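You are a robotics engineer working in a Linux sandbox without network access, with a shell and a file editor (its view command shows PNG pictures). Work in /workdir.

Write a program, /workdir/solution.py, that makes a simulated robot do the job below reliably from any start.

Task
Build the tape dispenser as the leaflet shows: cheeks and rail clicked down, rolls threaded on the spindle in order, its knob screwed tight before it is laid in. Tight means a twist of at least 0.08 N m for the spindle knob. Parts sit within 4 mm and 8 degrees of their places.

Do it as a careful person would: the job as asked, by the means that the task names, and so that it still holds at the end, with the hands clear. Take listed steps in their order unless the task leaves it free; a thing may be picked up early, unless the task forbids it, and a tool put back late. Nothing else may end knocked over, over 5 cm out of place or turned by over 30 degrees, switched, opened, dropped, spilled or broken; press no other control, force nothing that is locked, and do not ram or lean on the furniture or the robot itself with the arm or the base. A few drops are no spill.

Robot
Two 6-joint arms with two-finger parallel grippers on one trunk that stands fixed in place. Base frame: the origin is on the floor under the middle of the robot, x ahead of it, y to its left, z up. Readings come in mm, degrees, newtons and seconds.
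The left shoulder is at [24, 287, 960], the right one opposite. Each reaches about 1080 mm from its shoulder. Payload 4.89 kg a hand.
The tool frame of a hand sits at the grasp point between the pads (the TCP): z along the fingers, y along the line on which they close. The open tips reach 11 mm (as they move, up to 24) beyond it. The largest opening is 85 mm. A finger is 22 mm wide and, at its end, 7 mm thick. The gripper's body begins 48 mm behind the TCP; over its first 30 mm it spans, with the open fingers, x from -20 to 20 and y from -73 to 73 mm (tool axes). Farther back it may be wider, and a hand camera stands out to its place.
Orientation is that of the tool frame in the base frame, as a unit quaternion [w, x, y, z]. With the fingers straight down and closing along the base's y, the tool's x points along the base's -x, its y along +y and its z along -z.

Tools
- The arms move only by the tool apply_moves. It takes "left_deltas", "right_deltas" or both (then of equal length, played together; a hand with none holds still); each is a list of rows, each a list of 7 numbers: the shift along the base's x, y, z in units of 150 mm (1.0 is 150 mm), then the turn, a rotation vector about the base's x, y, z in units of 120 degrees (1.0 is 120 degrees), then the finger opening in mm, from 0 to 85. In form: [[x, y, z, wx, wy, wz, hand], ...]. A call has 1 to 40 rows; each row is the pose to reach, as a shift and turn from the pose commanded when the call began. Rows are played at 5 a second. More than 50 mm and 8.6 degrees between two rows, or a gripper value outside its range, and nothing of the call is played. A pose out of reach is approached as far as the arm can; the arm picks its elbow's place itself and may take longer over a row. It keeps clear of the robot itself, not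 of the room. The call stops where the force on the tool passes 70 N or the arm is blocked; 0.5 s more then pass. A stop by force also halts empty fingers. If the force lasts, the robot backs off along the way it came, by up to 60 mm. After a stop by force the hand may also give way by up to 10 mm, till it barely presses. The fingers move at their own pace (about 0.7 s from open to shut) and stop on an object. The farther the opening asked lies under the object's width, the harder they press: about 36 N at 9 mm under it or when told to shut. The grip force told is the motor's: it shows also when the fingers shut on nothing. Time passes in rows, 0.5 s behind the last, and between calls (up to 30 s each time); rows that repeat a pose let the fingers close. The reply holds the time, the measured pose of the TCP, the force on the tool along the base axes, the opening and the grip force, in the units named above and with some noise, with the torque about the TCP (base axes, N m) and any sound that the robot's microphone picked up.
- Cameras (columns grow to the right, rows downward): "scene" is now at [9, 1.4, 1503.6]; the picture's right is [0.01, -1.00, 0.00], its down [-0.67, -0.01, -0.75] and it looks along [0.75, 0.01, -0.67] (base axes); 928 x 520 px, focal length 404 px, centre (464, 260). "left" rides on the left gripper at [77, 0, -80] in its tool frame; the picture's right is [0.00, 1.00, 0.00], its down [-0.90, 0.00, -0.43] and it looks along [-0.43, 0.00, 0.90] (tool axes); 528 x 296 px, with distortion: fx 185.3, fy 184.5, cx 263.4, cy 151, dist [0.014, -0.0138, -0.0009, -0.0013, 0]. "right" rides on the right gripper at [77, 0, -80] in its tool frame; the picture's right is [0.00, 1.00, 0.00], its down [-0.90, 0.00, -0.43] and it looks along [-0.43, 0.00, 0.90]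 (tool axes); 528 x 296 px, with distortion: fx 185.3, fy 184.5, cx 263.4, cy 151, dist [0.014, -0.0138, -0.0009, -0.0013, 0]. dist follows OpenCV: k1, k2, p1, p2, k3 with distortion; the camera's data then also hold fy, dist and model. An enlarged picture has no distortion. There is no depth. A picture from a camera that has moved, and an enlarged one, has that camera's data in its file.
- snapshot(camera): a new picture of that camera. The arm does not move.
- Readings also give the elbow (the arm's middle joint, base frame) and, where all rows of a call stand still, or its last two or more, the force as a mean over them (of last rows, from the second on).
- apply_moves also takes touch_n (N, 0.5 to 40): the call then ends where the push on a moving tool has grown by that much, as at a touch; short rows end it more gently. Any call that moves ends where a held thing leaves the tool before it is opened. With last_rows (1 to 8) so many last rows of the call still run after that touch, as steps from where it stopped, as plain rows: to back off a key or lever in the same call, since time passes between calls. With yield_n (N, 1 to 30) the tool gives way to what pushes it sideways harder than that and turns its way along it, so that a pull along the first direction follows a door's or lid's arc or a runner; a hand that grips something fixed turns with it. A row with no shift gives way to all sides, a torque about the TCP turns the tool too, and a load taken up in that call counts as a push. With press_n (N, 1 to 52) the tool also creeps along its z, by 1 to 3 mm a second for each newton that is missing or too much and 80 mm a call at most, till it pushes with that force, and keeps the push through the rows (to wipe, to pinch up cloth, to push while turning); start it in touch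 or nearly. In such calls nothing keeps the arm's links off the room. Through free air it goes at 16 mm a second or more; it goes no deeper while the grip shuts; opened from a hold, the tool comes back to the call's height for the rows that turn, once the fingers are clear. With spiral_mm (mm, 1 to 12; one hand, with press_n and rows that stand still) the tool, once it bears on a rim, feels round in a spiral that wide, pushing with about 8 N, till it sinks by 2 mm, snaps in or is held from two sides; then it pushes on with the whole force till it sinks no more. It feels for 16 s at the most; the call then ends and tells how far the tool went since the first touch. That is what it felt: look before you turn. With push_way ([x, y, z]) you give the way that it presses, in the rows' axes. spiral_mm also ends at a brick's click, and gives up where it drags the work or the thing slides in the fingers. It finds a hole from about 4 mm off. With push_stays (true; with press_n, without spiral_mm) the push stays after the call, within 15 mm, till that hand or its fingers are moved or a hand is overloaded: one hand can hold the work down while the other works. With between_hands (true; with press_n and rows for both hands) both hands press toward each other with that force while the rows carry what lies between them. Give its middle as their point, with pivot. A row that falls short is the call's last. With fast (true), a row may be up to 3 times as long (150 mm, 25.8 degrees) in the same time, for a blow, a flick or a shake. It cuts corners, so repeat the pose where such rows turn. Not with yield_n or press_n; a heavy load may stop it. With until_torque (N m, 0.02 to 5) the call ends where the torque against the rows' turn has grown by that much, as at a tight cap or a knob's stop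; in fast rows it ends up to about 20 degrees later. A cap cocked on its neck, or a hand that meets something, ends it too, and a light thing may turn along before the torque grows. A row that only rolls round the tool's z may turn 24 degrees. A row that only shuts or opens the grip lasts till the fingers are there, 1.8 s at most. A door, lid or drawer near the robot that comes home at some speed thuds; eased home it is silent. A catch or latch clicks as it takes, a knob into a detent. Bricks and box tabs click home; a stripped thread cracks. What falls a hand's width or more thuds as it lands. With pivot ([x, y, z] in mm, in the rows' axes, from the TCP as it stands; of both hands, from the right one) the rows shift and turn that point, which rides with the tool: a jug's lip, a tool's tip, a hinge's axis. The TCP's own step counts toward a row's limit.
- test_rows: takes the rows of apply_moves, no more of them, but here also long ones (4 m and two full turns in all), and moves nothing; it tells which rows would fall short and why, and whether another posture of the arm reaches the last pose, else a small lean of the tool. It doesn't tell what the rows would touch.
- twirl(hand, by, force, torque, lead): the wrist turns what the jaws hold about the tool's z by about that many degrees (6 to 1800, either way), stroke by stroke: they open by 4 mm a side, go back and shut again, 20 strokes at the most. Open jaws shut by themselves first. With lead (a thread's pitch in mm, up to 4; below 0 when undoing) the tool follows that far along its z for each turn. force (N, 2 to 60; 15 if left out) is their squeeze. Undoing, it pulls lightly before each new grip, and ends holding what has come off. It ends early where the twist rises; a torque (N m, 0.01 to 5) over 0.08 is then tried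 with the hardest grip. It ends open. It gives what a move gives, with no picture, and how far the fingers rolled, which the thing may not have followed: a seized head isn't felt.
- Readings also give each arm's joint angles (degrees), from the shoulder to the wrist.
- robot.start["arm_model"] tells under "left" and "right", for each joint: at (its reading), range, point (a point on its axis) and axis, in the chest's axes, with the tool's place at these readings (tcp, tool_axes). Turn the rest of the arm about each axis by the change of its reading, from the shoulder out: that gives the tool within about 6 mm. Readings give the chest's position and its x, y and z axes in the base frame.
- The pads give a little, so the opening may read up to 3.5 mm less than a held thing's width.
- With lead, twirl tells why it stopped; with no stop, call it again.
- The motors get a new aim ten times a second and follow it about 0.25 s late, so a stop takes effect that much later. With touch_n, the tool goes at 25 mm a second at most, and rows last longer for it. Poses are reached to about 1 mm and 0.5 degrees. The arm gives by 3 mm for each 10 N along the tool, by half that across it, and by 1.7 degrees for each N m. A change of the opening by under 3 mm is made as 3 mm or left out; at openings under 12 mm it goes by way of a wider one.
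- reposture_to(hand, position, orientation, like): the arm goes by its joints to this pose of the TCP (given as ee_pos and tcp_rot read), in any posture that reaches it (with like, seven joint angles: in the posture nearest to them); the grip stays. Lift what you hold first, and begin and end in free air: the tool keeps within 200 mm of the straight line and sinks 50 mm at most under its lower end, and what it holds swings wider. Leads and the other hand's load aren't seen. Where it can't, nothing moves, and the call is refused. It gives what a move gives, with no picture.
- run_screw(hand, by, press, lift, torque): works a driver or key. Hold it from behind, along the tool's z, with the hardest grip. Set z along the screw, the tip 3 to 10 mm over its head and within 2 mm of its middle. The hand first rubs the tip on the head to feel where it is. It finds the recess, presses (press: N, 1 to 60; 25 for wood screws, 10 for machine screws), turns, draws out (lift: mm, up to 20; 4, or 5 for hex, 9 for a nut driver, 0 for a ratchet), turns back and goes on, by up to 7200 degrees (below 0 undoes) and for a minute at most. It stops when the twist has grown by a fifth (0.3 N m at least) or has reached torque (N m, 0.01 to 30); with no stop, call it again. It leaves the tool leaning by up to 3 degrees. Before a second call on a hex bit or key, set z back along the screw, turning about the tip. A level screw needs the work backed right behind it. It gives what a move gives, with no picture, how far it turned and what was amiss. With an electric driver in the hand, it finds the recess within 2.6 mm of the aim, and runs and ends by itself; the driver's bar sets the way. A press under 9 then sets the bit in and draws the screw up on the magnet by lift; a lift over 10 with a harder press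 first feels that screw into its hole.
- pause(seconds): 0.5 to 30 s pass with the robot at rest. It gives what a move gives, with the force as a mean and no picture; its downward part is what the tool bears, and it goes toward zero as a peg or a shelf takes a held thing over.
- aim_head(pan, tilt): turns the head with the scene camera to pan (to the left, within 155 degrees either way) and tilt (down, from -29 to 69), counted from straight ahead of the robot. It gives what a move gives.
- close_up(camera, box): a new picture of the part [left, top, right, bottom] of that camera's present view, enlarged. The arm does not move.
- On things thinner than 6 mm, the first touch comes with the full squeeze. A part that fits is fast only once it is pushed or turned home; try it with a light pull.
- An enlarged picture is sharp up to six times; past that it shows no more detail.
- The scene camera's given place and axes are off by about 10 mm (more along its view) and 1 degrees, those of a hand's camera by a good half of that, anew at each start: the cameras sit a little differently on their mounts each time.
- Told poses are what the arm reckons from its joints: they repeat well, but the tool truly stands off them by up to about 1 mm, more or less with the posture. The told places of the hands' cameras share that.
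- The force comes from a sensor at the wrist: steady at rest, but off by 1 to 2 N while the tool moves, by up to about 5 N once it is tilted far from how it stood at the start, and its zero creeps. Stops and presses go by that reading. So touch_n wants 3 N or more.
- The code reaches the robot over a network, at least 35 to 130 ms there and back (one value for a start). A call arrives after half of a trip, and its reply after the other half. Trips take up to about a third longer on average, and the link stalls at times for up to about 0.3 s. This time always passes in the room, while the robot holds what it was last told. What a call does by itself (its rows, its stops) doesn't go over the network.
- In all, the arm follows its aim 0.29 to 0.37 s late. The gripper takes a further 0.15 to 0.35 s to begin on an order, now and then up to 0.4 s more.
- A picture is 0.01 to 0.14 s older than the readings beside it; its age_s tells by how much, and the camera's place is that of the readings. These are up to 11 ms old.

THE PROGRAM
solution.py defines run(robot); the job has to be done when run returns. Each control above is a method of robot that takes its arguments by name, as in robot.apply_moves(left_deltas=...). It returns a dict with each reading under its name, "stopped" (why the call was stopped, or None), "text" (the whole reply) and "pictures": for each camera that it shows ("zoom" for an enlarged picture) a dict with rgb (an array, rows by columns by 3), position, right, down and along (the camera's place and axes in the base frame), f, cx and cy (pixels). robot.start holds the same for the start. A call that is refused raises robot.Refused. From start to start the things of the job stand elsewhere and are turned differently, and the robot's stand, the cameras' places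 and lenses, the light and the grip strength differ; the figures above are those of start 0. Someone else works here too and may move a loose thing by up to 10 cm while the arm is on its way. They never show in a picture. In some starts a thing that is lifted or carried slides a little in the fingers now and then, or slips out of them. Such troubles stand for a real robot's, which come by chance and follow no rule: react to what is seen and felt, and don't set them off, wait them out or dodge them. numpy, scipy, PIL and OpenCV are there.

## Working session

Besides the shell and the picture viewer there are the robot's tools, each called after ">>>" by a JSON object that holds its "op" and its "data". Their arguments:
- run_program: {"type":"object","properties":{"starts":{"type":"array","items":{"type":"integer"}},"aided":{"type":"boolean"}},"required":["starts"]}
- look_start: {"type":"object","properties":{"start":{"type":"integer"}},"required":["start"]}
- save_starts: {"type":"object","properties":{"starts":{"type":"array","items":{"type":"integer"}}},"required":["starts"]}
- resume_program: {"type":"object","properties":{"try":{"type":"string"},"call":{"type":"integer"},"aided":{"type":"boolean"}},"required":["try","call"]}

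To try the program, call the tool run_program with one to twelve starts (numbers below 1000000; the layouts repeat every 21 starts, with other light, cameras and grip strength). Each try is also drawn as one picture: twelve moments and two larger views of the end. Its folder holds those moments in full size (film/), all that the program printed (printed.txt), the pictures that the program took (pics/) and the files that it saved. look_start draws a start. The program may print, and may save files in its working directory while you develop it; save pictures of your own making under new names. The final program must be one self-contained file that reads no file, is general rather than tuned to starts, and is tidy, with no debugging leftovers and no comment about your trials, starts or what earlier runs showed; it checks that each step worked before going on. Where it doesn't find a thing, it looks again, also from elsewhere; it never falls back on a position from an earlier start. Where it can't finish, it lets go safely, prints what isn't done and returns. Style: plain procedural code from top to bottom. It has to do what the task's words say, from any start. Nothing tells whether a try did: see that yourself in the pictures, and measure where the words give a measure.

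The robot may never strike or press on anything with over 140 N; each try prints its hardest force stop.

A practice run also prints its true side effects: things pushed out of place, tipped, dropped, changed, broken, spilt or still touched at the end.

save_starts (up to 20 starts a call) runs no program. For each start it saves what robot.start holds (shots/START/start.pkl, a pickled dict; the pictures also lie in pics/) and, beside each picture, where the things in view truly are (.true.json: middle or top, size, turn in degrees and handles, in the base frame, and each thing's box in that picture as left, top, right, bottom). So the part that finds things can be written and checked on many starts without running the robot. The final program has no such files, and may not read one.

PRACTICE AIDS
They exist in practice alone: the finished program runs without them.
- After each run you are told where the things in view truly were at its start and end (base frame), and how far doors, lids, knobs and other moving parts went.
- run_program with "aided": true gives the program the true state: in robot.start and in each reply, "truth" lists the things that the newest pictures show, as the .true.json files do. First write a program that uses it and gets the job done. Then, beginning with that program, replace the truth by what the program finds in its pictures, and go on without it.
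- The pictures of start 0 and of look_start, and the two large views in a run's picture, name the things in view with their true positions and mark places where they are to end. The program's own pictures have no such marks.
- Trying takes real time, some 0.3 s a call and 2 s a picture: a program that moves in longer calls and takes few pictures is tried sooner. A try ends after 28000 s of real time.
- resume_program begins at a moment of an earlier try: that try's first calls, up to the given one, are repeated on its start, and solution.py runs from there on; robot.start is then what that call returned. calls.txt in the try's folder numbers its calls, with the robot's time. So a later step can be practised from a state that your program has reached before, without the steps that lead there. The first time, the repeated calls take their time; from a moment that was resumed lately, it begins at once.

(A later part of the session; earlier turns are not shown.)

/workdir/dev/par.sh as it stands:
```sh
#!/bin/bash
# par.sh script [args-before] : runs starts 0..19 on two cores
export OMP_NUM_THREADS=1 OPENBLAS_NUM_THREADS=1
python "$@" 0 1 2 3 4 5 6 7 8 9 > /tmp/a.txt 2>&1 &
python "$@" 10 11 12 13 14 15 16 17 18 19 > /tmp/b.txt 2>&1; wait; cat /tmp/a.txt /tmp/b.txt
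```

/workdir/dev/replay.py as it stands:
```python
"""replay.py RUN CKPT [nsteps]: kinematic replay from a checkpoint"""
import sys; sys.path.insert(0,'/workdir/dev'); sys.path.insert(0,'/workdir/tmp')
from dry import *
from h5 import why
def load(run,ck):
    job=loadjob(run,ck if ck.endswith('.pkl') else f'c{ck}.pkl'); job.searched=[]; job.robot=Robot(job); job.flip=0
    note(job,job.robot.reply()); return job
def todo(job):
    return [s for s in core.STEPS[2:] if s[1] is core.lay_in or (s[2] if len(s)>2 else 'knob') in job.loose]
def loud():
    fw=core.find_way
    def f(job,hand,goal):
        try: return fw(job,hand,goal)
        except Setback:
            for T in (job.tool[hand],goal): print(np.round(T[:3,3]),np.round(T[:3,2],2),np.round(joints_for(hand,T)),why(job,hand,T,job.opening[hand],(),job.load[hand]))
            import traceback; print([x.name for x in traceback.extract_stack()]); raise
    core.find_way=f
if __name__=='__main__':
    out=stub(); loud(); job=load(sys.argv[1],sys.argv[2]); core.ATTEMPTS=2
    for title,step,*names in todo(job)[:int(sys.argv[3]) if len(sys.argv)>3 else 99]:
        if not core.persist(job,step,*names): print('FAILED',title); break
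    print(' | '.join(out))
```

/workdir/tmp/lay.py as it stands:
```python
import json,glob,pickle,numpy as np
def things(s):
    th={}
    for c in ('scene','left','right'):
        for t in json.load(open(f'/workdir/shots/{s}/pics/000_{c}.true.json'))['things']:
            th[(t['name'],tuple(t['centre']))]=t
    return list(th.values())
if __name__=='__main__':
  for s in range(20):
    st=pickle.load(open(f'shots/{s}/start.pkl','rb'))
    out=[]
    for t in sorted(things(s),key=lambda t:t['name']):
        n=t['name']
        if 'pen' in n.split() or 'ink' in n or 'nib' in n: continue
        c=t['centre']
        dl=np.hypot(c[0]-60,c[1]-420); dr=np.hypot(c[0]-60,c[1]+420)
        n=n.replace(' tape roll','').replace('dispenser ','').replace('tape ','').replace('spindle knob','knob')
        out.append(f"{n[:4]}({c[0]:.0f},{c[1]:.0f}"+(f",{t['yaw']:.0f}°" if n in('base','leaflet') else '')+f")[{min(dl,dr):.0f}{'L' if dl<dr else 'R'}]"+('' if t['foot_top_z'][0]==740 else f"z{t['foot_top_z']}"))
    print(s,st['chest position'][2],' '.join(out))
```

```bash
cd /workdir && cat dev/dry.py && cat exp/dump.py && cat build.py
```

```text
"""kinematic dry run: perfect robot, truth for vision"""
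import sys; sys.path.insert(0,'/workdir/dev')
from off import *
import core, copy
class Robot:
    class Refused(Exception): pass
    def __init__(s,job): s.job=job; s.rows=0; s.fz=0; s.width={h:0 for h in HANDS}
    def reply(s,**k):
        j=s.job; r={'stopped':None,'text':'','time_s':s.rows/5}
        for h in HANDS:
            q=Rotation.from_matrix(j.tool[h][:3,:3]).as_quat()
            r.update({h+'_ee_pos':j.tool[h][:3,3],h+'_tcp_rot':[q[3],*q[:3]],h+'_finger_gap':max(j.asked[h],s.width[h]),h+'_finger_force':0,h+'_contact_force':[0,0,0]})
        r.update(k); return r
    def pause(s,seconds): return s.reply()
    def twirl(s,hand,**k):
        s.job.asked[hand]=52; return s.reply(stopped='torque asked',**{'fingers rolled':2160})
    def apply_moves(s,left_deltas=None,right_deltas=None,**k):
        h='left' if left_deltas else 'right'; rows=np.array(left_deltas or right_deltas); s.rows+=len(rows)+3
        assert len(rows)<=40
        d=np.diff(np.vstack([np.zeros(7),rows]),axis=0); assert np.linalg.norm(d[:,:3],axis=1).max()*150<50.01
        T=s.job.tool[h]; Ts=np.array([shift(*(T[:3,3]+r[:3]*150))@turn(r[3:6]*120)@shift(*-T[:3,3])@T for r in rows])
        assert apart(np.concatenate([[T],Ts[:-1]]),Ts)[1].max()<8.6
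        jr=joint_room(joints_for(h,Ts)).min()
        if jr<-3: print('   !! joint room',h,round(jr))
        s.job.tool[h]=Ts[-1]
        if s.job.asked[h]>s.width[h]: s.width[h]=0
        return s.reply()
base0=loadjob('017_start0')
def scene(s,jit=0):
    job=SimpleNamespace(tool={h:arm_at(h,PARKED)[0][0] for h in HANDS},opening={h:85. for h in HANDS},asked={h:85. for h in HANDS},load={h:None for h in HANDS},
        things={},clutter=base0.clutter,mounts={c:np.eye(4) for c in PICTURE_SIZE},lenses=base0.lenses,loose=list(PARTS),seats={},last_seen={},searched=[],log=[],headroom=0.0,setbacks=0,cramped=False,clicks=0,girth=0.,knob_turns=0.,chance=np.random.default_rng(0),done=[])
    if s==19: j=loadjob('017_start19'); job.things=dict(j.things); job.clutter=j.clutter
    else:
        T=true_table(s)@shift(-8,0,0); t=true_things(s); job.things={'table':T,'wall':T,'leaflet one':T@shift(70,-297,0),'leaflet two':T@shift(78,255,0)}
        job.things.update({{'cheek 1':'cheek one','cheek 2':'cheek two'}.get(k,k):v for k,v in t.items()})
        try: j=loadjob(f'017_start{s}'); job.things.update({n:j.things[n] for n in LEAFLETS})
        except FileNotFoundError: pass
    job.robot=Robot(job); note(job,job.robot.reply()); return job
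def stub():
    core.look_again=lambda job,hand,name:0
    core.find_in=lambda job,view,name:0
    core.look_at_load=lambda *a:None
    core.say=lambda *a:None
    core.close_up=lambda job,c,p:whole_view(job,c)
    core.fit=lambda job,v,n,pose,*a:SimpleNamespace(pose=pose,support=1)
    def ts(job):
        for h in HANDS: park(job,h)
    core.take_stock=ts
    so=core.shut_on
    def shut(job,hand,name,grasp): job.robot.width[hand]=grasp.width; so(job,hand,name,grasp)
    core.shut_on=shut
    def lower(job,hand,goal): glide(job,hand,tool_for(job,hand,goal)); return 0
    core.lower=lower
    ft=core.feel_to
    def feel(job,hand,tool,touch): ft(job,hand,tool,touch); return touch==4
    core.feel_to=feel
    core.find_again=lambda job,name,*a:SimpleNamespace(pose=job.things[name])
    fz=[0]
    def uf(job,hand): fz[0]-=3; return fz[0]
    core.upward_force=uf; core.bear=lambda *a:None; core.press=lambda job,*a,**k:setattr(job,"clicks",1)
    rh=core.rail_holes_down
    class Seen(Exception): pass
    def holes(job):
        def fi(*a): raise Seen
        core.find_in=fi
        try: return rh(job)
        except Seen:
            if job.flip and job.things['rail'][2,2]<.5: job.things['rail']=job.things['rail']@shift(z=24)@turn(Y,180); job.flip=0
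            for h in HANDS: park(job,h)
            return True
        finally: core.find_in=lambda job,view,name:0
    core.rail_holes_down=holes
    out=[]
    def pr(*a):
        t=' '.join(map(str,a))
        if t.startswith(('move','Setback','drag')): print('   ',t,flush=True)
        elif t.startswith(('cheek','rail','roll','knob l','knob r','lay')): out.append(t.replace('roll ','').replace('left','L').replace('right','R').replace('cheek ',''))
    core.trace=pr; return out
if __name__=='__main__':
    out=stub(); S0=dict(SHAPES); core.ATTEMPTS=3
    for a in sys.argv[1:]:
        s=int(a.rstrip('f')); SHAPES.update(S0); skin.cache_clear(); bounds_of.cache_clear(); out.clear()
        job=scene(s); job.flip=a.endswith('f'); t0=time.time(); ok=True; print(a)
        for title,step,*names in core.STEPS[1:]:
            ok=core.persist(job,step,*names)
            if not ok: print('    FAILED',title); break
        print('   ','OK' if ok else '--',round(time.time()-t0),'s cpu',round(job.robot.rows/5),'s |',' | '.join(o for o in out if float(o.split()[-1])<0.5),flush=True)
import pickle, time, copy, sys

CALLS = [0]
OUT = []


class Counting:
    def __init__(self, robot): self._r = robot
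    def __getattr__(self, k):
        v = getattr(self._r, k)
        if k in ('start', 'Refused'): return v
        def call(*a, **kw):
            CALLS[0] += 1
            return v(*a, **kw)
        return call


def trace(*a):
    with open('trace.txt', 'a') as f: print(CALLS[0], *a, file=f)


def dump(job, name='job.pkl'):
    j = SimpleNamespace(**{k: v for k, v in vars(job).items() if k not in ('robot', 'reply', 'overview', 'searched')})
    j.lenses = {c: {k: v for k, v in l.items() if k != 'rgb'} for c, l in job.lenses.items()}
    j.shapes = dict(SHAPES); j.tints = dict(TINTS); j.calls = CALLS[0]
    pickle.dump(j, open(name, 'wb'))


def checkpoint(job, title):
    if isinstance(title, Exception):
        import traceback
        frames = traceback.extract_tb(title.__traceback__)
        trace('Setback', title, '<', ' '.join(f.name for f in frames[1:]))
        if not isinstance(title, Setback): trace('BUG', traceback.format_exc()); print('BUG', repr(title))
        tb = title.__traceback__
        while tb.tb_next: tb = tb.tb_next
        job.extra = {k: v for k, v in tb.tb_frame.f_locals.items() if isinstance(v, (str, np.ndarray)) and np.size(v) < 100}
        dump(job, f's{CALLS[0]}.pkl'); del job.extra
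        return
    trace('=====', title, 'robot time', job.reply['time_s'], 'cpu', round(time.process_time()))
    dump(job, 'end.pkl' if title == 'end' else f'c{CALLS[0]}.pkl')


def undump(robot, run, name='job.pkl'):
    j = pickle.load(open(f'/workdir/runs/{run}/{name}', 'rb'))
    for k in ('debug', 'views', 'before', 'extra', 'log', 'overview'): vars(j).pop(k, None)
    SHAPES.update(vars(j).pop('shapes', {})); TINTS.update(vars(j).pop('tints', {})); vars(j).setdefault('loose', list(PARTS))
    CALLS[0] = vars(j).pop('calls', 0)
    for k, v in dict(seats={}, last_seen={}, searched=[], headroom=0.0, setbacks=0, cramped=False, clicks=0, girth=0.0, knob_turns=0.0, chance=np.random.default_rng(0)).items(): vars(j).setdefault(k, v)
    j.robot = robot
    note(j, robot.start if 'left_ee_pos' in robot.start else robot.pause(seconds=0.5))
    return j


def keep(job, name, view, before, after, more=()):
    for v in more:
        CALLS[0] -= 1; keep(job, name, v, before, after); CALLS[0] += 1
    im = cv2.resize(view.rgb.astype(np.uint8)[:, :, ::-1].copy(), None, fx=1, fy=1)
    kind, eye = kind_of(name), eye_of(job, view)
    for pose, col in ((before, (0, 0, 255)), (after, (0, 255, 0))):
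        P = place(pose, edges_of(kind, pose, eye, max(2.5, np.ptp(bounds_of(kind), axis=0).max() / 60))[0])
        for u in project(view, eye, P[in_sight(job, view, name, pose, P)])[0]:
            cv2.circle(im, (int(round(u[0] * 8)), int(round(u[1] * 8))), 6, col, -1, cv2.LINE_AA, 3)
    cv2.putText(im, f'{CALLS[0]} {name}', (4, 24), 0, 0.8, (255, 255, 0), 2)
    cv2.imwrite(f'fit_{CALLS[0]:04d}.jpg', im)
    v = SimpleNamespace(**dict(vars(view), maps={}, rgb=view.rgb.astype(np.uint8)))
    job.extra = dict(view=v, name=name, before=before, after=after, by=sys._getframe(1).f_code.co_name)
    clutter, job.clutter = job.clutter, None
    dump(job, f'v{CALLS[0]:04d}.pkl'); del job.extra; job.clutter = clutter


def say(job, hand, ref, tag=''):
    r = job.reply; d = step_between(ref, job.tool[hand])
    extra = [l for l in r['text'].split('\n') if not l.startswith(('left_', 'right_', 'chest', 'head', 'time_s', 'right joints allow', 'left joints allow'))]
    trace(tag, 'F', r[hand + '_contact_force'], 'T', r[hand + '_ft_torque'], 'gap', r[hand + '_finger_gap'], ' '.join(extra)[:300])


whole_run = run


def run(robot):
    whole_run(Counting(robot))
import sys,glob,ast
txt='\n\n\n'.join(open(f).read().strip('\n') for f in sorted(glob.glob('/workdir/src/*.py')))+'\n'
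open('/workdir/dev/core.py','w').write(txt+'\n\ndef trace(*a): print(*a)\ndef keep(*a): pass\ndef say(*a): pass\ndef checkpoint(*a): pass\n')
if len(sys.argv)==1:
    lines=txt.split('\n'); drop=set()
    for n in ast.walk(ast.parse(txt)):
        if isinstance(n,ast.Expr) and isinstance(n.value,ast.Call) and getattr(n.value.func,'id','') in ('trace','keep','say','checkpoint'):
            drop|=set(range(n.lineno-1,n.end_lineno))
    txt='\n'.join(l for i,l in enumerate(lines) if i not in drop); ast.parse(txt)
for f in sys.argv[1:]:
    txt+='\n\n'+open(f).read()
open('/workdir/solution.py','w').write(txt)
print(len(txt.splitlines()),'lines')
```

```bash
cd /workdir && python build.py exp/dump.py && time dev/par.sh dev/dry.py
```

```text
2354 lines
0
    move aside spindle left 15 [937. 210. 740.] [0. 0. 1.]
    drag base right -30 65.8 [-41.  11.]
    move aside spindle left 15 [917. 230. 740.] [0. 0. 1.]
    move aside spindle left 45 [737. 249. 762.] [0. 1. 0.]
    OK 29 s cpu 546 s | rail R 30 0.11 | yellow R 52 -0.19 | knob L -66 0.27 | lay in L 30 0.21
1
    OK 21 s cpu 424 s | 
2
    move aside cheek one left -21 [834.  67. 747.] [0. 1. 0.]
    move aside spindle right 0 [687. -70. 740.] [0. 0. 1.]
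    OK 30 s cpu 484 s | two R 30 0.18
3
    OK 25 s cpu 409 s | 
4
    OK 22 s cpu 432 s | lay in R -45 0.41
5
    move aside rail left 0 [687.  62. 747.] [0. 1. 0.]
    drag base left -10 65.8 [-42.  -3.]
    OK 27 s cpu 482 s | 
6
    move aside spindle left 0 [507. 172. 740.] [0. 0. 1.]
    OK 25 s cpu 449 s | yellow R -45 0.38 | purple R 38 0.28
7
    move aside knob left -15 [747. -30. 740.] [0. 0. 1.]
    OK 22 s cpu 450 s | 
8
    OK 19 s cpu 418 s | knob R -66 0.47
9
    OK 22 s cpu 439 s | one R 15 0.46 | rail R 30 -0.39
10
    OK 22 s cpu 427 s | 
11
    OK 24 s cpu 440 s | 
12
    OK 21 s cpu 429 s | two R 15 -0.11 | rail R 30 -0.39 | lay in R -45 0.48
13
    move aside knob right 30 [450.  30. 740.] [0. 0. 1.]
    OK 27 s cpu 455 s | one R 0 0.31 | knob L -66 0.09
14
    OK 22 s cpu 425 s | 
15
    OK 20 s cpu 429 s | two R -30 0.12 | lay in R -45 0.49
16
    drag base left 0 65.8 [-42.  -5.]
    move aside spindle left 0 [687. 190. 740.] [0. 0. 1.]
    move aside knob right 0 [807. -70. 740.] [0. 0. 1.]
    OK 28 s cpu 494 s | two L -30 -0.12
17
    move aside roll green right 0 [ 737. -160.  740.] [0. 0. 1.]
    drag base right -20 65.8 [-42.   2.]
    OK 22 s cpu 455 s | 
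18
    move aside spindle left 0 [394. 130. 740.] [0. 0. 1.]
    OK 23 s cpu 418 s | rail R -45 0.39 | orange R 52 0.48 | knob L -66 0.47
19
    OK 22 s cpu 415 s | knob R -73 0.42
real	4m2.600s
user	7m44.163s
sys	0m4.423s
```

>>> {"op": "run_program", "data": {"starts": [3,5,7,9,10,11]}}

```text
start 3: the program ran to its end; ended at 931 s after 328 calls; force stops 0; side effects: none; picture: runs/033_start3/film.png
truly, at the start (base frame, mm): dispenser base middle [702.0, -65.0, 755.0], turned -143.0 degrees; tape spindle middle [645.0, 143.0, 809.0], turned 173.0 degrees; pink tape roll middle [624.0, 29.0, 747.0], turned -99.0 degrees; orange tape roll middle [514.0, -217.0, 747.0], turned 117.0 degrees; yellow tape roll middle [615.0, -306.0, 747.0], turned 77.0 degrees; green tape roll middle [513.0, -77.0, 747.0], turned -141.0 degrees; teal tape roll middle [357.0, -87.0, 747.0], turned -27.0 degrees; purple tape roll middle [589.0, -186.0, 747.0], turned 131.0 degrees; dispenser cheek middle [716.0, 256.0, 747.0], turned -111.0 degrees; dispenser cheek middle [787.0, 190.0, 747.0], turned 43.0 degrees; tape rail middle [801.0, 68.0, 747.0], turned -69.0 degrees; spindle knob middle [886.0, 89.0, 756.0], turned 57.0 degrees; leaflet middle [856.0, -159.0, 873.0], turned -134.0 degrees; red pen barrel middle [852.0, 279.0, 805.0], turned 135.0 degrees; green ink cartridge middle [817.0, 315.0, 775.0], turned 135.0 degrees
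truly, at the end (base frame, mm): dispenser base middle [703.0, -65.0, 755.0], turned -143.0 degrees; tape spindle middle [717.0, -66.0, 797.0], turned -53.0 degrees; pink tape roll middle [740.0, -49.0, 796.0], turned -53.0 degrees; orange tape roll middle [728.0, -58.0, 796.0], turned -53.0 degrees; yellow tape roll middle [714.0, -68.0, 796.0], turned 128.0 degrees; green tape roll middle [702.0, -77.0, 796.0], turned -53.0 degrees; teal tape roll middle [689.0, -86.0, 796.0], turned 127.0 degrees; purple tape roll middle [677.0, -96.0, 796.0], turned -53.0 degrees; dispenser cheek middle [662.0, -108.0, 787.0], turned 36.0 degrees; dispenser cheek middle [756.0, -37.0, 787.0], turned 37.0 degrees; tape rail middle [683.0, -38.0, 773.0], turned -143.0 degrees; spindle knob middle [658.0, -110.0, 797.0], turned -53.0 degrees
The tape dispenser is built.

start 5: the program ran to its end; ended at 1076 s after 358 calls; force stops 0; side effects: none; picture: runs/033_start5/film.png
truly, at the start (base frame, mm): dispenser base middle [900.0, 59.0, 755.0], turned -88.0 degrees; tape spindle middle [722.0, 214.0, 809.0], turned 133.0 degrees; pink tape roll middle [696.0, -147.0, 747.0], turned -38.0 degrees; orange tape roll middle [844.0, -224.0, 747.0], turned 104.0 degrees; yellow tape roll middle [1018.0, -258.0, 747.0], turned 66.0 degrees; green tape roll middle [759.0, 114.0, 747.0], turned 138.0 degrees; teal tape roll middle [771.0, -250.0, 747.0], turned -106.0 degrees; purple tape roll middle [925.0, -123.0, 747.0], turned 169.0 degrees; dispenser cheek middle [786.0, -82.0, 747.0], turned -82.0 degrees; dispenser cheek middle [903.0, 290.0, 747.0], turned 69.0 degrees; tape rail middle [775.0, 37.0, 747.0], turned 1.0 degrees; spindle knob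 middle [700.0, -24.0, 756.0], turned 76.0 degrees; red pen barrel middle [755.0, 350.0, 805.0], turned 180.0 degrees; green ink cartridge middle [705.0, 350.0, 775.0], turned 180.0 degrees; blue pen barrel middle [755.0, 400.0, 805.0], turned 180.0 degrees; red ink cartridge middle [705.0, 400.0, 775.0], turned 180.0 degrees
truly, at the end (base frame, mm): dispenser base middle [899.0, 58.0, 755.0], turned -88.0 degrees; tape spindle middle [908.0, 68.0, 797.0], turned 2.0 degrees; pink tape roll middle [907.0, 97.0, 796.0], turned -178.0 degrees; orange tape roll middle [908.0, 82.0, 796.0], turned -178.0 degrees; yellow tape roll middle [908.0, 64.0, 796.0], turned 2.0 degrees; green tape roll middle [909.0, 49.0, 796.0], turned 2.0 degrees; teal tape roll middle [910.0, 34.0, 796.0], turned 2.0 degrees; purple tape roll middle [910.0, 19.0, 796.0], turned -178.0 degrees; dispenser cheek middle [907.0, 118.0, 787.0], turned 92.0 degrees; dispenser cheek middle [912.0, 0.0, 787.0], turned 92.0 degrees; tape rail middle [866.0, 57.0, 773.0], turned 92.0 degrees; spindle knob middle [911.0, -5.0, 797.0], turned 2.0 degrees; green ink cartridge middle [705.0, 350.0, 775.0], turned 180.0 degrees
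Setback: the fingers closed to 10 mm at the rail.
Setback: the rail is not where it was.
The tape dispenser is built.

start 7: the program ran to its end; ended at 403 s after 140 calls; force stops 0; side effects: none; picture: runs/033_start7/film.png
truly, at the start (base frame, mm): dispenser base middle [905.0, -117.0, 755.0], turned -93.0 degrees; tape spindle middle [781.0, -301.0, 809.0], turned 154.0 degrees; pink tape roll middle [730.0, -186.0, 747.0], turned -121.0 degrees; orange tape roll middle [780.0, -91.0, 747.0], turned 145.0 degrees; yellow tape roll middle [903.0, -283.0, 747.0], turned -4.0 degrees; green tape roll middle [854.0, -352.0, 747.0], turned 108.0 degrees; teal tape roll middle [812.0, -181.0, 747.0], turned 96.0 degrees; purple tape roll middle [802.0, 41.0, 747.0], turned -31.0 degrees; dispenser cheek middle [713.0, 23.0, 747.0], turned -73.0 degrees; dispenser cheek middle [790.0, 138.0, 747.0], turned 139.0 degrees; tape rail middle [893.0, 103.0, 747.0], turned -29.0 degrees; spindle knob middle [979.0, 189.0, 756.0], turned 100.0 degrees; red pen barrel middle [755.0, 250.0, 805.0], turned 180.0 degrees; green ink cartridge middle [705.0, 250.0, 775.0], turned 180.0 degrees; blue pen barrel middle [755.0, 300.0, 805.0], turned 180.0 degrees; red ink cartridge middle [705.0, 300.0, 775.0], turned 180.0 degrees
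truly, at the end (base frame, mm): dispenser base middle [905.0, -117.0, 755.0], turned -93.0 degrees; tape spindle middle [781.0, -301.0, 809.0], turned 154.0 degrees; pink tape roll middle [730.0, -186.0, 747.0], turned -121.0 degrees; orange tape roll middle [780.0, -91.0, 747.0], turned 145.0 degrees; yellow tape roll middle [903.0, -283.0, 747.0], turned -4.0 degrees; green tape roll middle [854.0, -352.0, 747.0], turned 108.0 degrees; teal tape roll middle [812.0, -181.0, 747.0], turned 96.0 degrees; purple tape roll middle [802.0, 41.0, 747.0], turned -31.0 degrees; dispenser cheek middle [912.0, -176.0, 787.0], turned 87.0 degrees; dispenser cheek middle [918.0, -58.0, 787.0], turned 87.0 degrees; tape rail middle [893.0, 103.0, 747.0], turned -29.0 degrees; spindle knob middle [979.0, 189.0, 756.0], turned 100.0 degrees; blue ink cartridge middle [705.0, 350.0, 775.0], turned 180.0 degrees
Setback: the rail is not where it was.
Setback: there is no way to handle the rail.
Setback: there is no way to handle the rail.
Setback: there is no way to handle the rail.
Setback: there is no way to handle the rail.
Not done: click rail down, thread roll pink on, thread roll orange on, thread roll yellow on, thread roll green on, thread roll teal on, thread roll purple on, screw the knob tight, lay the spindle in.

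start 9: the program ran to its end; ended at 1174 s after 402 calls; force stops 0; side effects: none; picture: runs/033_start9/film.png
truly, at the start (base frame, mm): dispenser base middle [919.0, 29.0, 755.0], turned -95.0 degrees; tape spindle middle [807.0, 11.0, 809.0], turned -120.0 degrees; pink tape roll middle [686.0, -164.0, 747.0], turned 62.0 degrees; orange tape roll middle [783.0, -79.0, 747.0], turned -137.0 degrees; yellow tape roll middle [887.0, -165.0, 747.0], turned -28.0 degrees; green tape roll middle [812.0, -183.0, 747.0], turned -162.0 degrees; teal tape roll middle [674.0, 117.0, 747.0], turned 76.0 degrees; purple tape roll middle [679.0, -77.0, 747.0], turned -102.0 degrees; dispenser cheek middle [833.0, 321.0, 747.0], turned 44.0 degrees; dispenser cheek middle [765.0, 143.0, 747.0], turned -93.0 degrees; tape rail middle [877.0, 203.0, 747.0], turned 116.0 degrees; spindle knob middle [676.0, 9.0, 756.0], turned -145.0 degrees; red pen barrel middle [755.0, 400.0, 805.0], turned 180.0 degrees; green ink cartridge middle [705.0, 400.0, 775.0], turned 180.0 degrees; blue pen barrel middle [755.0, 450.0, 805.0], turned 180.0 degrees; red ink cartridge middle [705.0, 450.0, 775.0], turned 180.0 degrees
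truly, at the end (base frame, mm): dispenser base middle [919.0, 30.0, 755.0], turned -95.0 degrees; tape spindle middle [930.0, 40.0, 797.0], turned -5.0 degrees; pink tape roll middle [932.0, 68.0, 796.0], turned 175.0 degrees; orange tape roll middle [931.0, 53.0, 796.0], turned -5.0 degrees; yellow tape roll middle [930.0, 35.0, 796.0], turned 175.0 degrees; green tape roll middle [928.0, 20.0, 796.0], turned -5.0 degrees; teal tape roll middle [926.0, 5.0, 796.0], turned 174.0 degrees; purple tape roll middle [925.0, -10.0, 796.0], turned -7.0 degrees; dispenser cheek middle [924.0, -30.0, 787.0], turned -95.0 degrees; dispenser cheek middle [934.0, 88.0, 787.0], turned 85.0 degrees; tape rail middle [886.0, 33.0, 773.0], turned -95.0 degrees; spindle knob middle [923.0, -34.0, 797.0], turned 175.0 degrees
Setback: the spindle does not go into its place.
The tape dispenser is built.

start 10: the program ran to its end; ended at 961 s after 337 calls; force stops 0; side effects: none; picture: runs/033_start10/film.png
truly, at the start (base frame, mm): dispenser base middle [864.0, 41.0, 755.0], turned 166.0 degrees; tape spindle middle [700.0, -244.0, 809.0], turned -19.0 degrees; pink tape roll middle [776.0, -248.0, 747.0], turned 81.0 degrees; orange tape roll middle [777.0, -76.0, 747.0], turned 163.0 degrees; yellow tape roll middle [936.0, -232.0, 747.0], turned -74.0 degrees; green tape roll middle [853.0, -215.0, 747.0], turned -14.0 degrees; teal tape roll middle [931.0, -82.0, 747.0], turned 89.0 degrees; purple tape roll middle [694.0, -39.0, 747.0], turned -144.0 degrees; dispenser cheek middle [679.0, 59.0, 747.0], turned -146.0 degrees; dispenser cheek middle [953.0, 274.0, 747.0], turned -124.0 degrees; tape rail middle [732.0, 186.0, 747.0],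 turned 66.0 degrees; spindle knob middle [709.0, -141.0, 756.0], turned 15.0 degrees; red pen barrel middle [755.0, 350.0, 805.0], turned 180.0 degrees; blue pen barrel middle [755.0, 400.0, 805.0], turned 180.0 degrees; green ink cartridge middle [705.0, 350.0, 775.0], turned 180.0 degrees; red ink cartridge middle [705.0, 400.0, 775.0], turned 180.0 degrees
truly, at the end (base frame, mm): dispenser base middle [863.0, 41.0, 755.0], turned 166.0 degrees; tape spindle middle [872.0, 28.0, 797.0], turned 76.0 degrees; pink tape roll middle [900.0, 21.0, 797.0], turned 76.0 degrees; orange tape roll middle [885.0, 25.0, 796.0], turned -104.0 degrees; yellow tape roll middle [868.0, 29.0, 796.0], turned -106.0 degrees; green tape roll middle [853.0, 32.0, 797.0], turned 77.0 degrees; teal tape roll middle [838.0, 36.0, 796.0], turned 76.0 degrees; purple tape roll middle [824.0, 40.0, 797.0], turned -104.0 degrees; dispenser cheek middle [804.0, 45.0, 787.0], turned -14.0 degrees; dispenser cheek middle [918.0, 17.0, 787.0], turned -14.0 degrees; tape rail middle [871.0, 73.0, 773.0], turned 166.0 degrees; spindle knob middle [800.0, 45.0, 797.0], turned 76.0 degrees; green ink cartridge middle [705.0, 350.0, 775.0], turned 180.0 degrees
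The tape dispenser is built.

start 11: the program ran to its end; ended at 583 s after 185 calls; force stops 0; side effects: none; picture: runs/033_start11/film.png
truly, at the start (base frame, mm): dispenser base middle [899.0, -15.0, 755.0], turned -101.0 degrees; tape spindle middle [775.0, -110.0, 809.0], turned -101.0 degrees; pink tape roll middle [713.0, -14.0, 747.0], turned -58.0 degrees; orange tape roll middle [913.0, -183.0, 747.0], turned -11.0 degrees; yellow tape roll middle [936.0, -271.0, 747.0], turned -153.0 degrees; green tape roll middle [797.0, -215.0, 747.0], turned 155.0 degrees; teal tape roll middle [831.0, -291.0, 747.0], turned 123.0 degrees; purple tape roll middle [682.0, -249.0, 747.0], turned 83.0 degrees; dispenser cheek middle [837.0, 154.0, 747.0], turned -153.0 degrees; dispenser cheek middle [931.0, 232.0, 747.0], turned 69.0 degrees; tape rail middle [685.0, 84.0, 747.0], turned -56.0 degrees; spindle knob middle [787.0, 77.0, 756.0], turned -1.0 degrees; red pen barrel middle [755.0, 300.0, 805.0], turned 180.0 degrees; green ink cartridge middle [705.0, 300.0, 775.0], turned 180.0 degrees; blue pen barrel middle [755.0, 350.0, 805.0], turned 180.0 degrees; red ink cartridge middle [705.0, 350.0, 775.0], turned 180.0 degrees
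truly, at the end (base frame, mm): dispenser base middle [899.0, -15.0, 755.0], turned -101.0 degrees; tape spindle middle [775.0, -110.0, 809.0], turned -101.0 degrees; pink tape roll middle [713.0, -14.0, 747.0], turned -58.0 degrees; orange tape roll middle [913.0, -183.0, 747.0], turned -11.0 degrees; yellow tape roll middle [936.0, -271.0, 747.0], turned -153.0 degrees; green tape roll middle [797.0, -215.0, 747.0], turned 155.0 degrees; teal tape roll middle [831.0, -291.0, 747.0], turned 123.0 degrees; purple tape roll middle [682.0, -249.0, 747.0], turned 83.0 degrees; dispenser cheek middle [837.0, 154.0, 747.0], turned -153.0 degrees; dispenser cheek middle [728.0, 177.0, 747.0], turned 109.0 degrees; tape rail middle [685.0, 84.0, 747.0], turned -56.0 degrees; spindle knob middle [787.0, 77.0, 756.0], turned -1.0 degrees; red ink cartridge middle [705.0, 350.0, 775.0], turned 180.0 degrees
Setback: the cheek one is not where it was.
Setback: there is no way to handle the cheek one.
Setback: there is no way to handle the cheek one.
Setback: there is no way to handle the cheek one.
Setback: there is no way to handle the cheek one.
Not done: click cheek one down, click cheek two down, click rail down, thread roll pink on, thread roll orange on, thread roll yellow on, thread roll green on, thread roll teal on, thread roll purple on, screw the knob tight, lay the spindle in.
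```

```bash
cd /workdir; cat tmp/s.sh tmp/f.py; for r in 033_start7 033_start11; do echo == $r; cut -c1-200 runs/$r/trace.txt | grep -v '^[0-9]* again' | tail -n 48; done
```

```text
#!/bin/bash
# s.sh RUN [before] [after]: the trace round setbacks
grep -v " again \| candidate " /workdir/runs/$1/trace.txt | sed -e 's/the commanded pose.*</</' -e 's/ T \[[^]]*\]//' -e 's/the force on the tool changed by as much as was asked/touch/' | grep -B${2:-6} -A${3:-3} "Setback\|BUG" | cut -c1-190
"""f.py cols run:call run:call ..."""
import sys,glob,cv2,numpy as np
cols=int(sys.argv[1]); ims=[]; run=None
for a in sys.argv[2:]:
    if ':' in a: run,a=a.split(':'); run=run.replace('s','_start')
    im=cv2.imread(f'/workdir/runs/{run}/fit_{int(a):04d}.jpg')
    if im is None: print('no',run,a); continue
    cv2.putText(im,run,(4,im.shape[0]-8),0,0.7,(255,0,255),2); ims.append(im)
w=min(1500//cols,760)
ims=[cv2.resize(i,(w,w*296//528),interpolation=cv2.INTER_AREA) for i in ims]
while len(ims)%cols: ims.append(ims[0]*0)
cv2.imwrite('/workdir/tmp/m.png',np.vstack([np.hstack(ims[i:i+cols]) for i in range(0,len(ims),cols)]))
== 033_start7
29 comfort 1.0
29 ===== have the base within reach robot time 102.6 cpu 73
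32 cheek one right 0 0.87
35 look cheek one [0.7 0.1] [0.74 0.8 ] 0.49
37 look cheek one [0.1 0.2] [0.62 0.8 ] 0.58
44 in hand cheek one left right 0.63 54.0 [ 0.5  0.  -0.2 -0.2]
51 in hand cheek one right 0.69 14.1 [ 0.   0.9 -1.1  0.5]
52 look base [ 0.7 -0.1] [0.72 0.8 ] 0.53
55 touch True 2.1
56 press 14 F [-3.3, -0.3, 14.7] T [-0.08, 0.14, 0.02] gap 14.1 
57 press 20 F [-3.7, -0.7, 18.6] T [-0.1, 0.26, 0.02] gap 14.1 heard: snap
64 look base [-0.1 -0.2] [0.74 0.8 ] 0.41
64 ===== click cheek one down robot time 206.2 cpu 78
68 cheek two right -15 0.86
70 look cheek two [ 0.4 -1.1] [0.76 0.8 ] 0.6
72 look cheek two [-0.6 -0.2] [0.69 0.8 ] 0.5
78 in hand cheek two left right 0.61 54.0 [-1.3  0.4  0.2 -0.1]
85 in hand cheek two right 0.62 14.1 [-0.2  0.7 -1.1  0.3]
86 look base [ 0.1 -0.7] [0.72 0.8 ] 0.38
89 touch True 2.4
90 press 15 F [-2.9, -1.5, 15.7] T [-0.06, 0.21, 0.03] gap 14.1 
91 press 20 F [-1.1, -1.8, 17.6] T [0.0, 0.24, 0.05] gap 14.1 heard: snap
98 look base [0.8 0.3] [0.62 0.8 ] 0.38
98 ===== click cheek two down robot time 278.6 cpu 84
104 Setback the rail is not where it was < mount set_on_pegs rail_holes_down find_in
114 candidate rail 1.15 0.54 0.55 [893. 104. 747.] [0. 1. 0.]
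114 candidate rail 1.15 0.37 0.26 [913.  93. 747.] [0. 1. 0.]
114 candidate rail 1.15 0.29 0.13 [889.  97. 752.] [0. 0. 1.]
114 candidate rail 1.0 0.59 0.52 [893. 103. 746.] [ 0.    1.   -0.02]
114 candidate rail 1.0 0.43 0.27 [880. 114. 756.] [-0.   -0.77  0.64]
114 candidate rail 1.0 0.42 0.24 [883. 106. 761.] [0.02 0.97 0.23]
114 candidate rail 1.0 0.59 0.53 [893. 103. 746.] [-0.   -1.   -0.02]
114 candidate rail 1.0 0.59 0.53 [893. 103. 746.] [-0.   -1.   -0.02]
114 candidate rail 1.0 0.4 0.18 [859. 118. 763.] [0.65 0.74 0.19]
115 found rail [887.  94. 747.] 0.56
117 look rail [-1.2  1. ] [0.15 0.8 ] 0.64
117 holes 0.96
118 Setback there is no way to handle the rail < mount set_on_pegs arrange move_aside arrange
124 look rail [ 0.2 -0.1] [0.44 0.8 ] 0.64
124 holes 0.98
125 Setback there is no way to handle the rail < mount set_on_pegs arrange move_aside arrange
131 look rail [-0.6 -0.1] [0.44 0.8 ] 0.64
131 holes 0.97
132 Setback there is no way to handle the rail < mount set_on_pegs arrange move_aside arrange
138 look rail [-1.3  0.1] [0.19 0.8 ] 0.65
138 holes 0.98
139 Setback there is no way to handle the rail < mount set_on_pegs arrange move_aside arrange
140 ===== end robot time 402.9 cpu 127
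== 033_start11
61 candidate cheek one 1.0 0.36 0.23 [894. 302. 753.] [-0.63  0.45 -0.63]
61 candidate cheek one 1.0 0.33 0.21 [890. 302. 758.] [ 0.6  -0.43 -0.67]
62 found cheek one [917. 284. 747.] 0.54
62 move aside cheek one left 15 [940. 216. 747.] [0. 1. 0.]
65 look cheek one [ 1.  -0.6] [0.79 0.8 ] 0.48
67 look cheek one [1.  1.1] [0.75 0.8 ] 0.3
71 in hand cheek one left 0.64 54.0 [ 0.8  0.8 -1.9 -0.4]
73 touch True 1.9
76 move aside cheek one left 15 [740. 156. 747.] [0. 1. 0.]
79 look cheek one [0.9 0.9] [0.8 0.8] 0.41
81 look cheek one [ 0.6 -1.1] [0.78 0.8 ] 0.4
85 in hand cheek one left 0.65 52.0 [ 0.2 -0.2 -2.  -0.3]
87 touch True 1.9
90 Setback there is no way to handle the cheek one < mount set_on_pegs arrange
94 move aside cheek one left 0 [800. 196. 747.] [0. 1. 0.]
97 look cheek one [ 0.3 -1.1] [0.75 0.8 ] 0.37
99 look cheek one [ 1.7 -1.2] [0.65 0.81] 0.35
103 in hand cheek one left 0.67 54.0 [ 0.6  0.1 -2.  -0.5]
105 touch True 1.8
108 move aside cheek one left -7 [740. 156. 747.] [0. 1. 0.]
111 look cheek one [-0.6 -0.7] [0.73 0.8 ] 0.43
113 look cheek one [0.4 0.7] [0.63 0.8 ] 0.37
117 in hand cheek one left 0.68 54.0 [ 0.6  0.9 -2.3 -0.2]
119 touch True 2.2
122 Setback there is no way to handle the cheek one < mount set_on_pegs arrange
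126 move aside cheek one left -14 [800. 196. 747.] [0. 1. 0.]
129 look cheek one [0.5 0.5] [0.68 0.8 ] 0.47
131 look cheek one [ 1.9 -1.1] [0.55 0.81] 0.37
135 in hand cheek one left 0.48 54.0 [ 1.  -1.2  0.5 -1.8]
137 touch True 1.6
140 move aside cheek one left 28 [740. 156. 747.] [0. 1. 0.]
143 look cheek one [-2.3 -0.1] [0.81 0.81] 0.57
145 look cheek one [ 0.9 -0.2] [0.8 0.8] 0.4
149 in hand cheek one left 0.59 54.0 [ 0.5 -0.3 -0.7  0. ]
151 touch True 1.1
154 Setback there is no way to handle the cheek one < mount set_on_pegs arrange
158 move aside cheek one left 15 [800. 196. 747.] [0. 1. 0.]
160 look cheek one [-0.9  0.7] [0.8 0.8] 0.44
162 look cheek one [0.6 0.2] [0.78 0.8 ] 0.31
166 in hand cheek one left 0.67 54.0 [ 1.4 -0.4 -1.8 -0.1]
168 touch True 2.4
171 move aside cheek one left -15 [740. 156. 747.] [0. 1. 0.]
173 look cheek one [ 1.7 -0.8] [0.65 0.8 ] 0.5
175 look cheek one [ 1.6 -0.7] [0.48 0.8 ] 0.39
179 in hand cheek one left 0.58 54.0 [-0.3 -0.2 -1.5 -0.8]
181 touch True 1.5
184 Setback there is no way to handle the cheek one < mount set_on_pegs arrange
185 ===== end robot time 583.3 cpu 223
```

```bash
cd /workdir && for r in 033_start7 033_start11; do echo == $r; cut -c1-200 runs/$r/trace.txt | head -n 42; ls runs/$r/*.pkl | grep -v '/v' | xargs -n1 basename | tr '\n' ' '; done; cat dev/off.py | head -80; cat tmp/b8.py
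```

```text
== 033_start7
7 base 0.45/0.34
7 spindle 0.50/0.44
7 cheek one 0.70/0.63
7 cheek two 0.67/0.59
7 rail 0.73/0.55
7 knob 0.48/0.41
7 roll pink 0.31/0.25
7 roll orange 0.50/0.40
7 roll yellow 0.35/0.27
7 roll green 0.45/0.38
7 roll teal 0.42/0.34
7 roll purple 0.56/0.47
26 again base left 0.43 0.31
26 again rail left 0.27 0.09
26 again roll pink left 0.26 0.22
26 again roll orange left 0.43 0.37
26 again roll yellow left 0.37 0.26
26 again roll teal left 0.4 0.34
26 again base left 0.35 0.26
26 again roll pink left 0.26 0.2
26 again roll orange left 0.44 0.36
26 again roll yellow left 0.33 0.26
26 again roll teal left 0.39 0.32
26 again base left 0.42 0.32
26 again roll pink left 0.28 0.22
26 again roll orange left 0.42 0.34
26 again roll yellow left 0.39 0.26
26 again roll teal left 0.39 0.31
26 again base left 0.36 0.31
26 again cheek one left 0.51 0.38
26 again roll pink left 0.25 0.21
26 again roll orange left 0.4 0.35
26 again roll yellow left 0.3 0.23
26 again roll teal left 0.37 0.31
26 again base right 0.49 0.34
26 again spindle right 0.55 0.42
26 again rail right 0.29 0.07
26 again roll pink right 0.3 0.26
26 again roll orange right 0.43 0.41
26 again roll yellow right 0.34 0.27
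26 again roll green right 0.46 0.41
26 again roll teal right 0.35 0.32
c26.pkl c29.pkl c64.pkl c98.pkl end.pkl s104.pkl s118.pkl s125.pkl s132.pkl s139.pkl == 033_start11
7 base 0.44/0.26
7 spindle 0.46/0.39
7 cheek one 0.51/0.43
7 cheek two 0.50/0.39
7 rail 0.45/0.35
7 knob 0.41/0.30
7 roll pink 0.31/0.19
7 roll orange 0.53/0.41
7 roll yellow 0.40/0.31
7 roll green 0.54/0.42
7 roll teal 0.48/0.35
7 roll purple 0.53/0.42
27 again spindle left 0.44 0.35
27 again cheek two left 0.58 0.49
27 again knob left 0.49 0.35
27 again roll pink left 0.25 0.19
27 again roll orange left 0.39 0.23
27 again roll green left 0.56 0.42
27 again roll teal left 0.47 0.37
27 again spindle left 0.52 0.45
27 again cheek one left 0.7 0.63
27 again cheek two left 0.53 0.45
27 again rail left 0.63 0.54
27 again knob left 0.59 0.31
27 again roll pink left 0.37 0.03
27 again roll orange left 0.52 0.45
27 again roll green left 0.54 0.45
27 again roll purple left 0.5 0.37
27 again spindle left 0.45 0.38
27 again rail left 0.39 0.31
27 again roll pink left 0.31 0.17
27 again roll orange left 0.55 0.43
27 again roll yellow left 0.46 0.31
27 again roll green left 0.51 0.36
27 again roll teal left 0.43 0.27
27 again roll purple left 0.53 0.36
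27 again spindle left 0.47 0.37
27 again rail left 0.51 0.41
27 again roll pink left 0.3 0.12
27 again roll orange left 0.57 0.46
27 again roll yellow left 0.42 0.33
27 again roll green left 0.52 0.33
c27.pkl c30.pkl end.pkl s122.pkl s154.pkl s184.pkl s51.pkl s90.pkl import sys,json,glob,pickle,time
sys.path.insert(0,'/workdir/dev'); sys.path.insert(0,'/workdir/tmp')
from core import *
def blank():
    return SimpleNamespace(tool={h:arm_at(h,PARKED)[0][0] for h in HANDS},opening={h:85. for h in HANDS},asked={h:85. for h in HANDS},
        load={h:None for h in HANDS},things={},clutter=None,loose=list(PARTS),seats={},setbacks=0,headroom=0.,girth=0.,cramped=False,mounts={c:np.eye(4) for c in ('scene','left','right')})
def loadpic(f):
    f=f[:-4] if f.endswith('.png') else f
    c=json.load(open(f+'.json')); c['rgb']=cv2.imread(f+'.png')[:,:,::-1].copy(); return c
def draw(job,view,name,pose,im=None,col=(0,255,0),spacing=None,k=1):
    if im is None: im=cv2.resize(view.rgb.astype(np.uint8)[:,:,::-1].copy(),None,fx=k,fy=k,interpolation=cv2.INTER_CUBIC)
    kind=kind_of(name); eye=eye_of(job,view)
    l,_=edges_of(kind,pose,eye,spacing or max(1.5,np.ptp(bounds_of(kind),axis=0).max()/100)); P=place(pose,l); P=P[in_sight(job,view,name,pose,P)]
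    for u in project(view,eye,P)[0]:
        u=(u+.5)*k-.5
        cv2.circle(im,(int(round(u[0]*8)),int(round(u[1]*8))),6,col,-1,cv2.LINE_AA,3)
    return im
def mont(ims,cols,w,out='/workdir/tmp/m.png'):
    ims=[cv2.resize(i,(w,int(w*ims[0].shape[0]/ims[0].shape[1])),interpolation=cv2.INTER_AREA) for i in ims]
    while len(ims)%cols: ims.append(ims[0]*0)
    cv2.imwrite(out,np.vstack([np.hstack(ims[i:i+cols]) for i in range(0,len(ims),cols)]))
def label(im,t):
    cv2.putText(im,str(t),(4,24),0,0.8,(255,255,0),2); return im
def yaw_of(T): return np.degrees(np.arctan2(T[1,0],T[0,0]))
import lay
def true_things(s,th=None):
    th=th or pickle.load(open(f'/workdir/survey/{s}/truth.pkl','rb')); out={}; n=0
    for t in th:
        nm=t['name']; c=t['centre']; z=t['foot_top_z'][0]
        if nm=='dispenser base': out['base']=shift(c[0],c[1],z)@turn(Z,t['yaw'])
        elif nm=='tape spindle': out['spindle']=shift(c[0],c[1],z)
        elif nm=='spindle knob': out['knob']=shift(c[0],c[1],z)
        elif nm.endswith('tape roll'): out['roll '+nm.split()[0]]=shift(c[0],c[1],z)
        elif nm=='tape rail': out['rail']=shift(*c)@turn(Z,t['yaw'])@turn(X,90)@shift(0,0,-12)
        elif nm=='dispenser cheek': n+=1; out[f'cheek {n}']=shift(*c)@turn(Z,t['yaw']+90)@turn(X,90)@shift(0,0,-26)
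    return out
def true_table(s):
    red=[x for x in lay.things(s) if x['name']=='red pen barrel'][0]['centre']
    return shift(red[0],red[1],740)@turn(Z,-45 if s in(3,6,13,18,19) else 0)@shift(170,-40,0)
def mid(name,T): return place(T,middle_of(kind_of(name)))
def loadjob(run,name='job.pkl'):
    j=pickle.load(open(f'/workdir/runs/{run}/{name}','rb'))
    def fix(o,seen):
        if id(o) in seen: return
        seen.add(id(o))
        if isinstance(o,SimpleNamespace):
            if hasattr(o,'maps'): o.rgb=o.rgb.astype(np.float32); o.size=np.array(o.rgb.shape[1::-1]); vars(o).setdefault('loads',{})
            for v in vars(o).values(): fix(v,seen)
        elif isinstance(o,(list,tuple)):
            for v in o: fix(v,seen)
        elif isinstance(o,dict):
            for v in o.values(): fix(v,seen)
    vars(j).setdefault('loose',list(PARTS)); vars(j).setdefault('headroom',0.); vars(j).setdefault('girth',0.); vars(j).setdefault('knob_turns',0.); SHAPES.update(getattr(j,'shapes',{})); TINTS.update(getattr(j,'tints',{})); skin.cache_clear(); bounds_of.cache_clear()
    fix(j,set()); return j
def drawall(job,v,k=1):
    im=None
    for n,T in job.things.items():
        if n!='wall': im=draw(job,v,n,T,im,k=k,col=(0,0,255) if kind_of(n) in('table','leaflet') else (255,0,0))
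    return im
import sys; sys.path.insert(0,'/workdir/dev')
from replay import *
out=stub(); job=load('032_start2','67')
th,_,cl=pickle.load(open('/workdir/tmp/r_032_start2.pkl','rb'))
for n in FURNITURE: job.things[n]=th[n]
job.clutter=cl
name='cheek two'; pose=job.things[name]
job.cramped=True
gs=grasps_of(job,name,pose)
hand='left'
r=rate_grasps(job,hand,pose,gs,30,(name,'table','base'))
for i in np.argsort(-r)[:22]:
    T=pose@gs[i].hold
    print(round(r[i],2),gs[i].tilt,gs[i].width,gs[i].opening,gs[i].hold[:3,3].round(),joints_for(hand,T).round(),why(job,hand,T,gs[i].opening,(name,),None))
```

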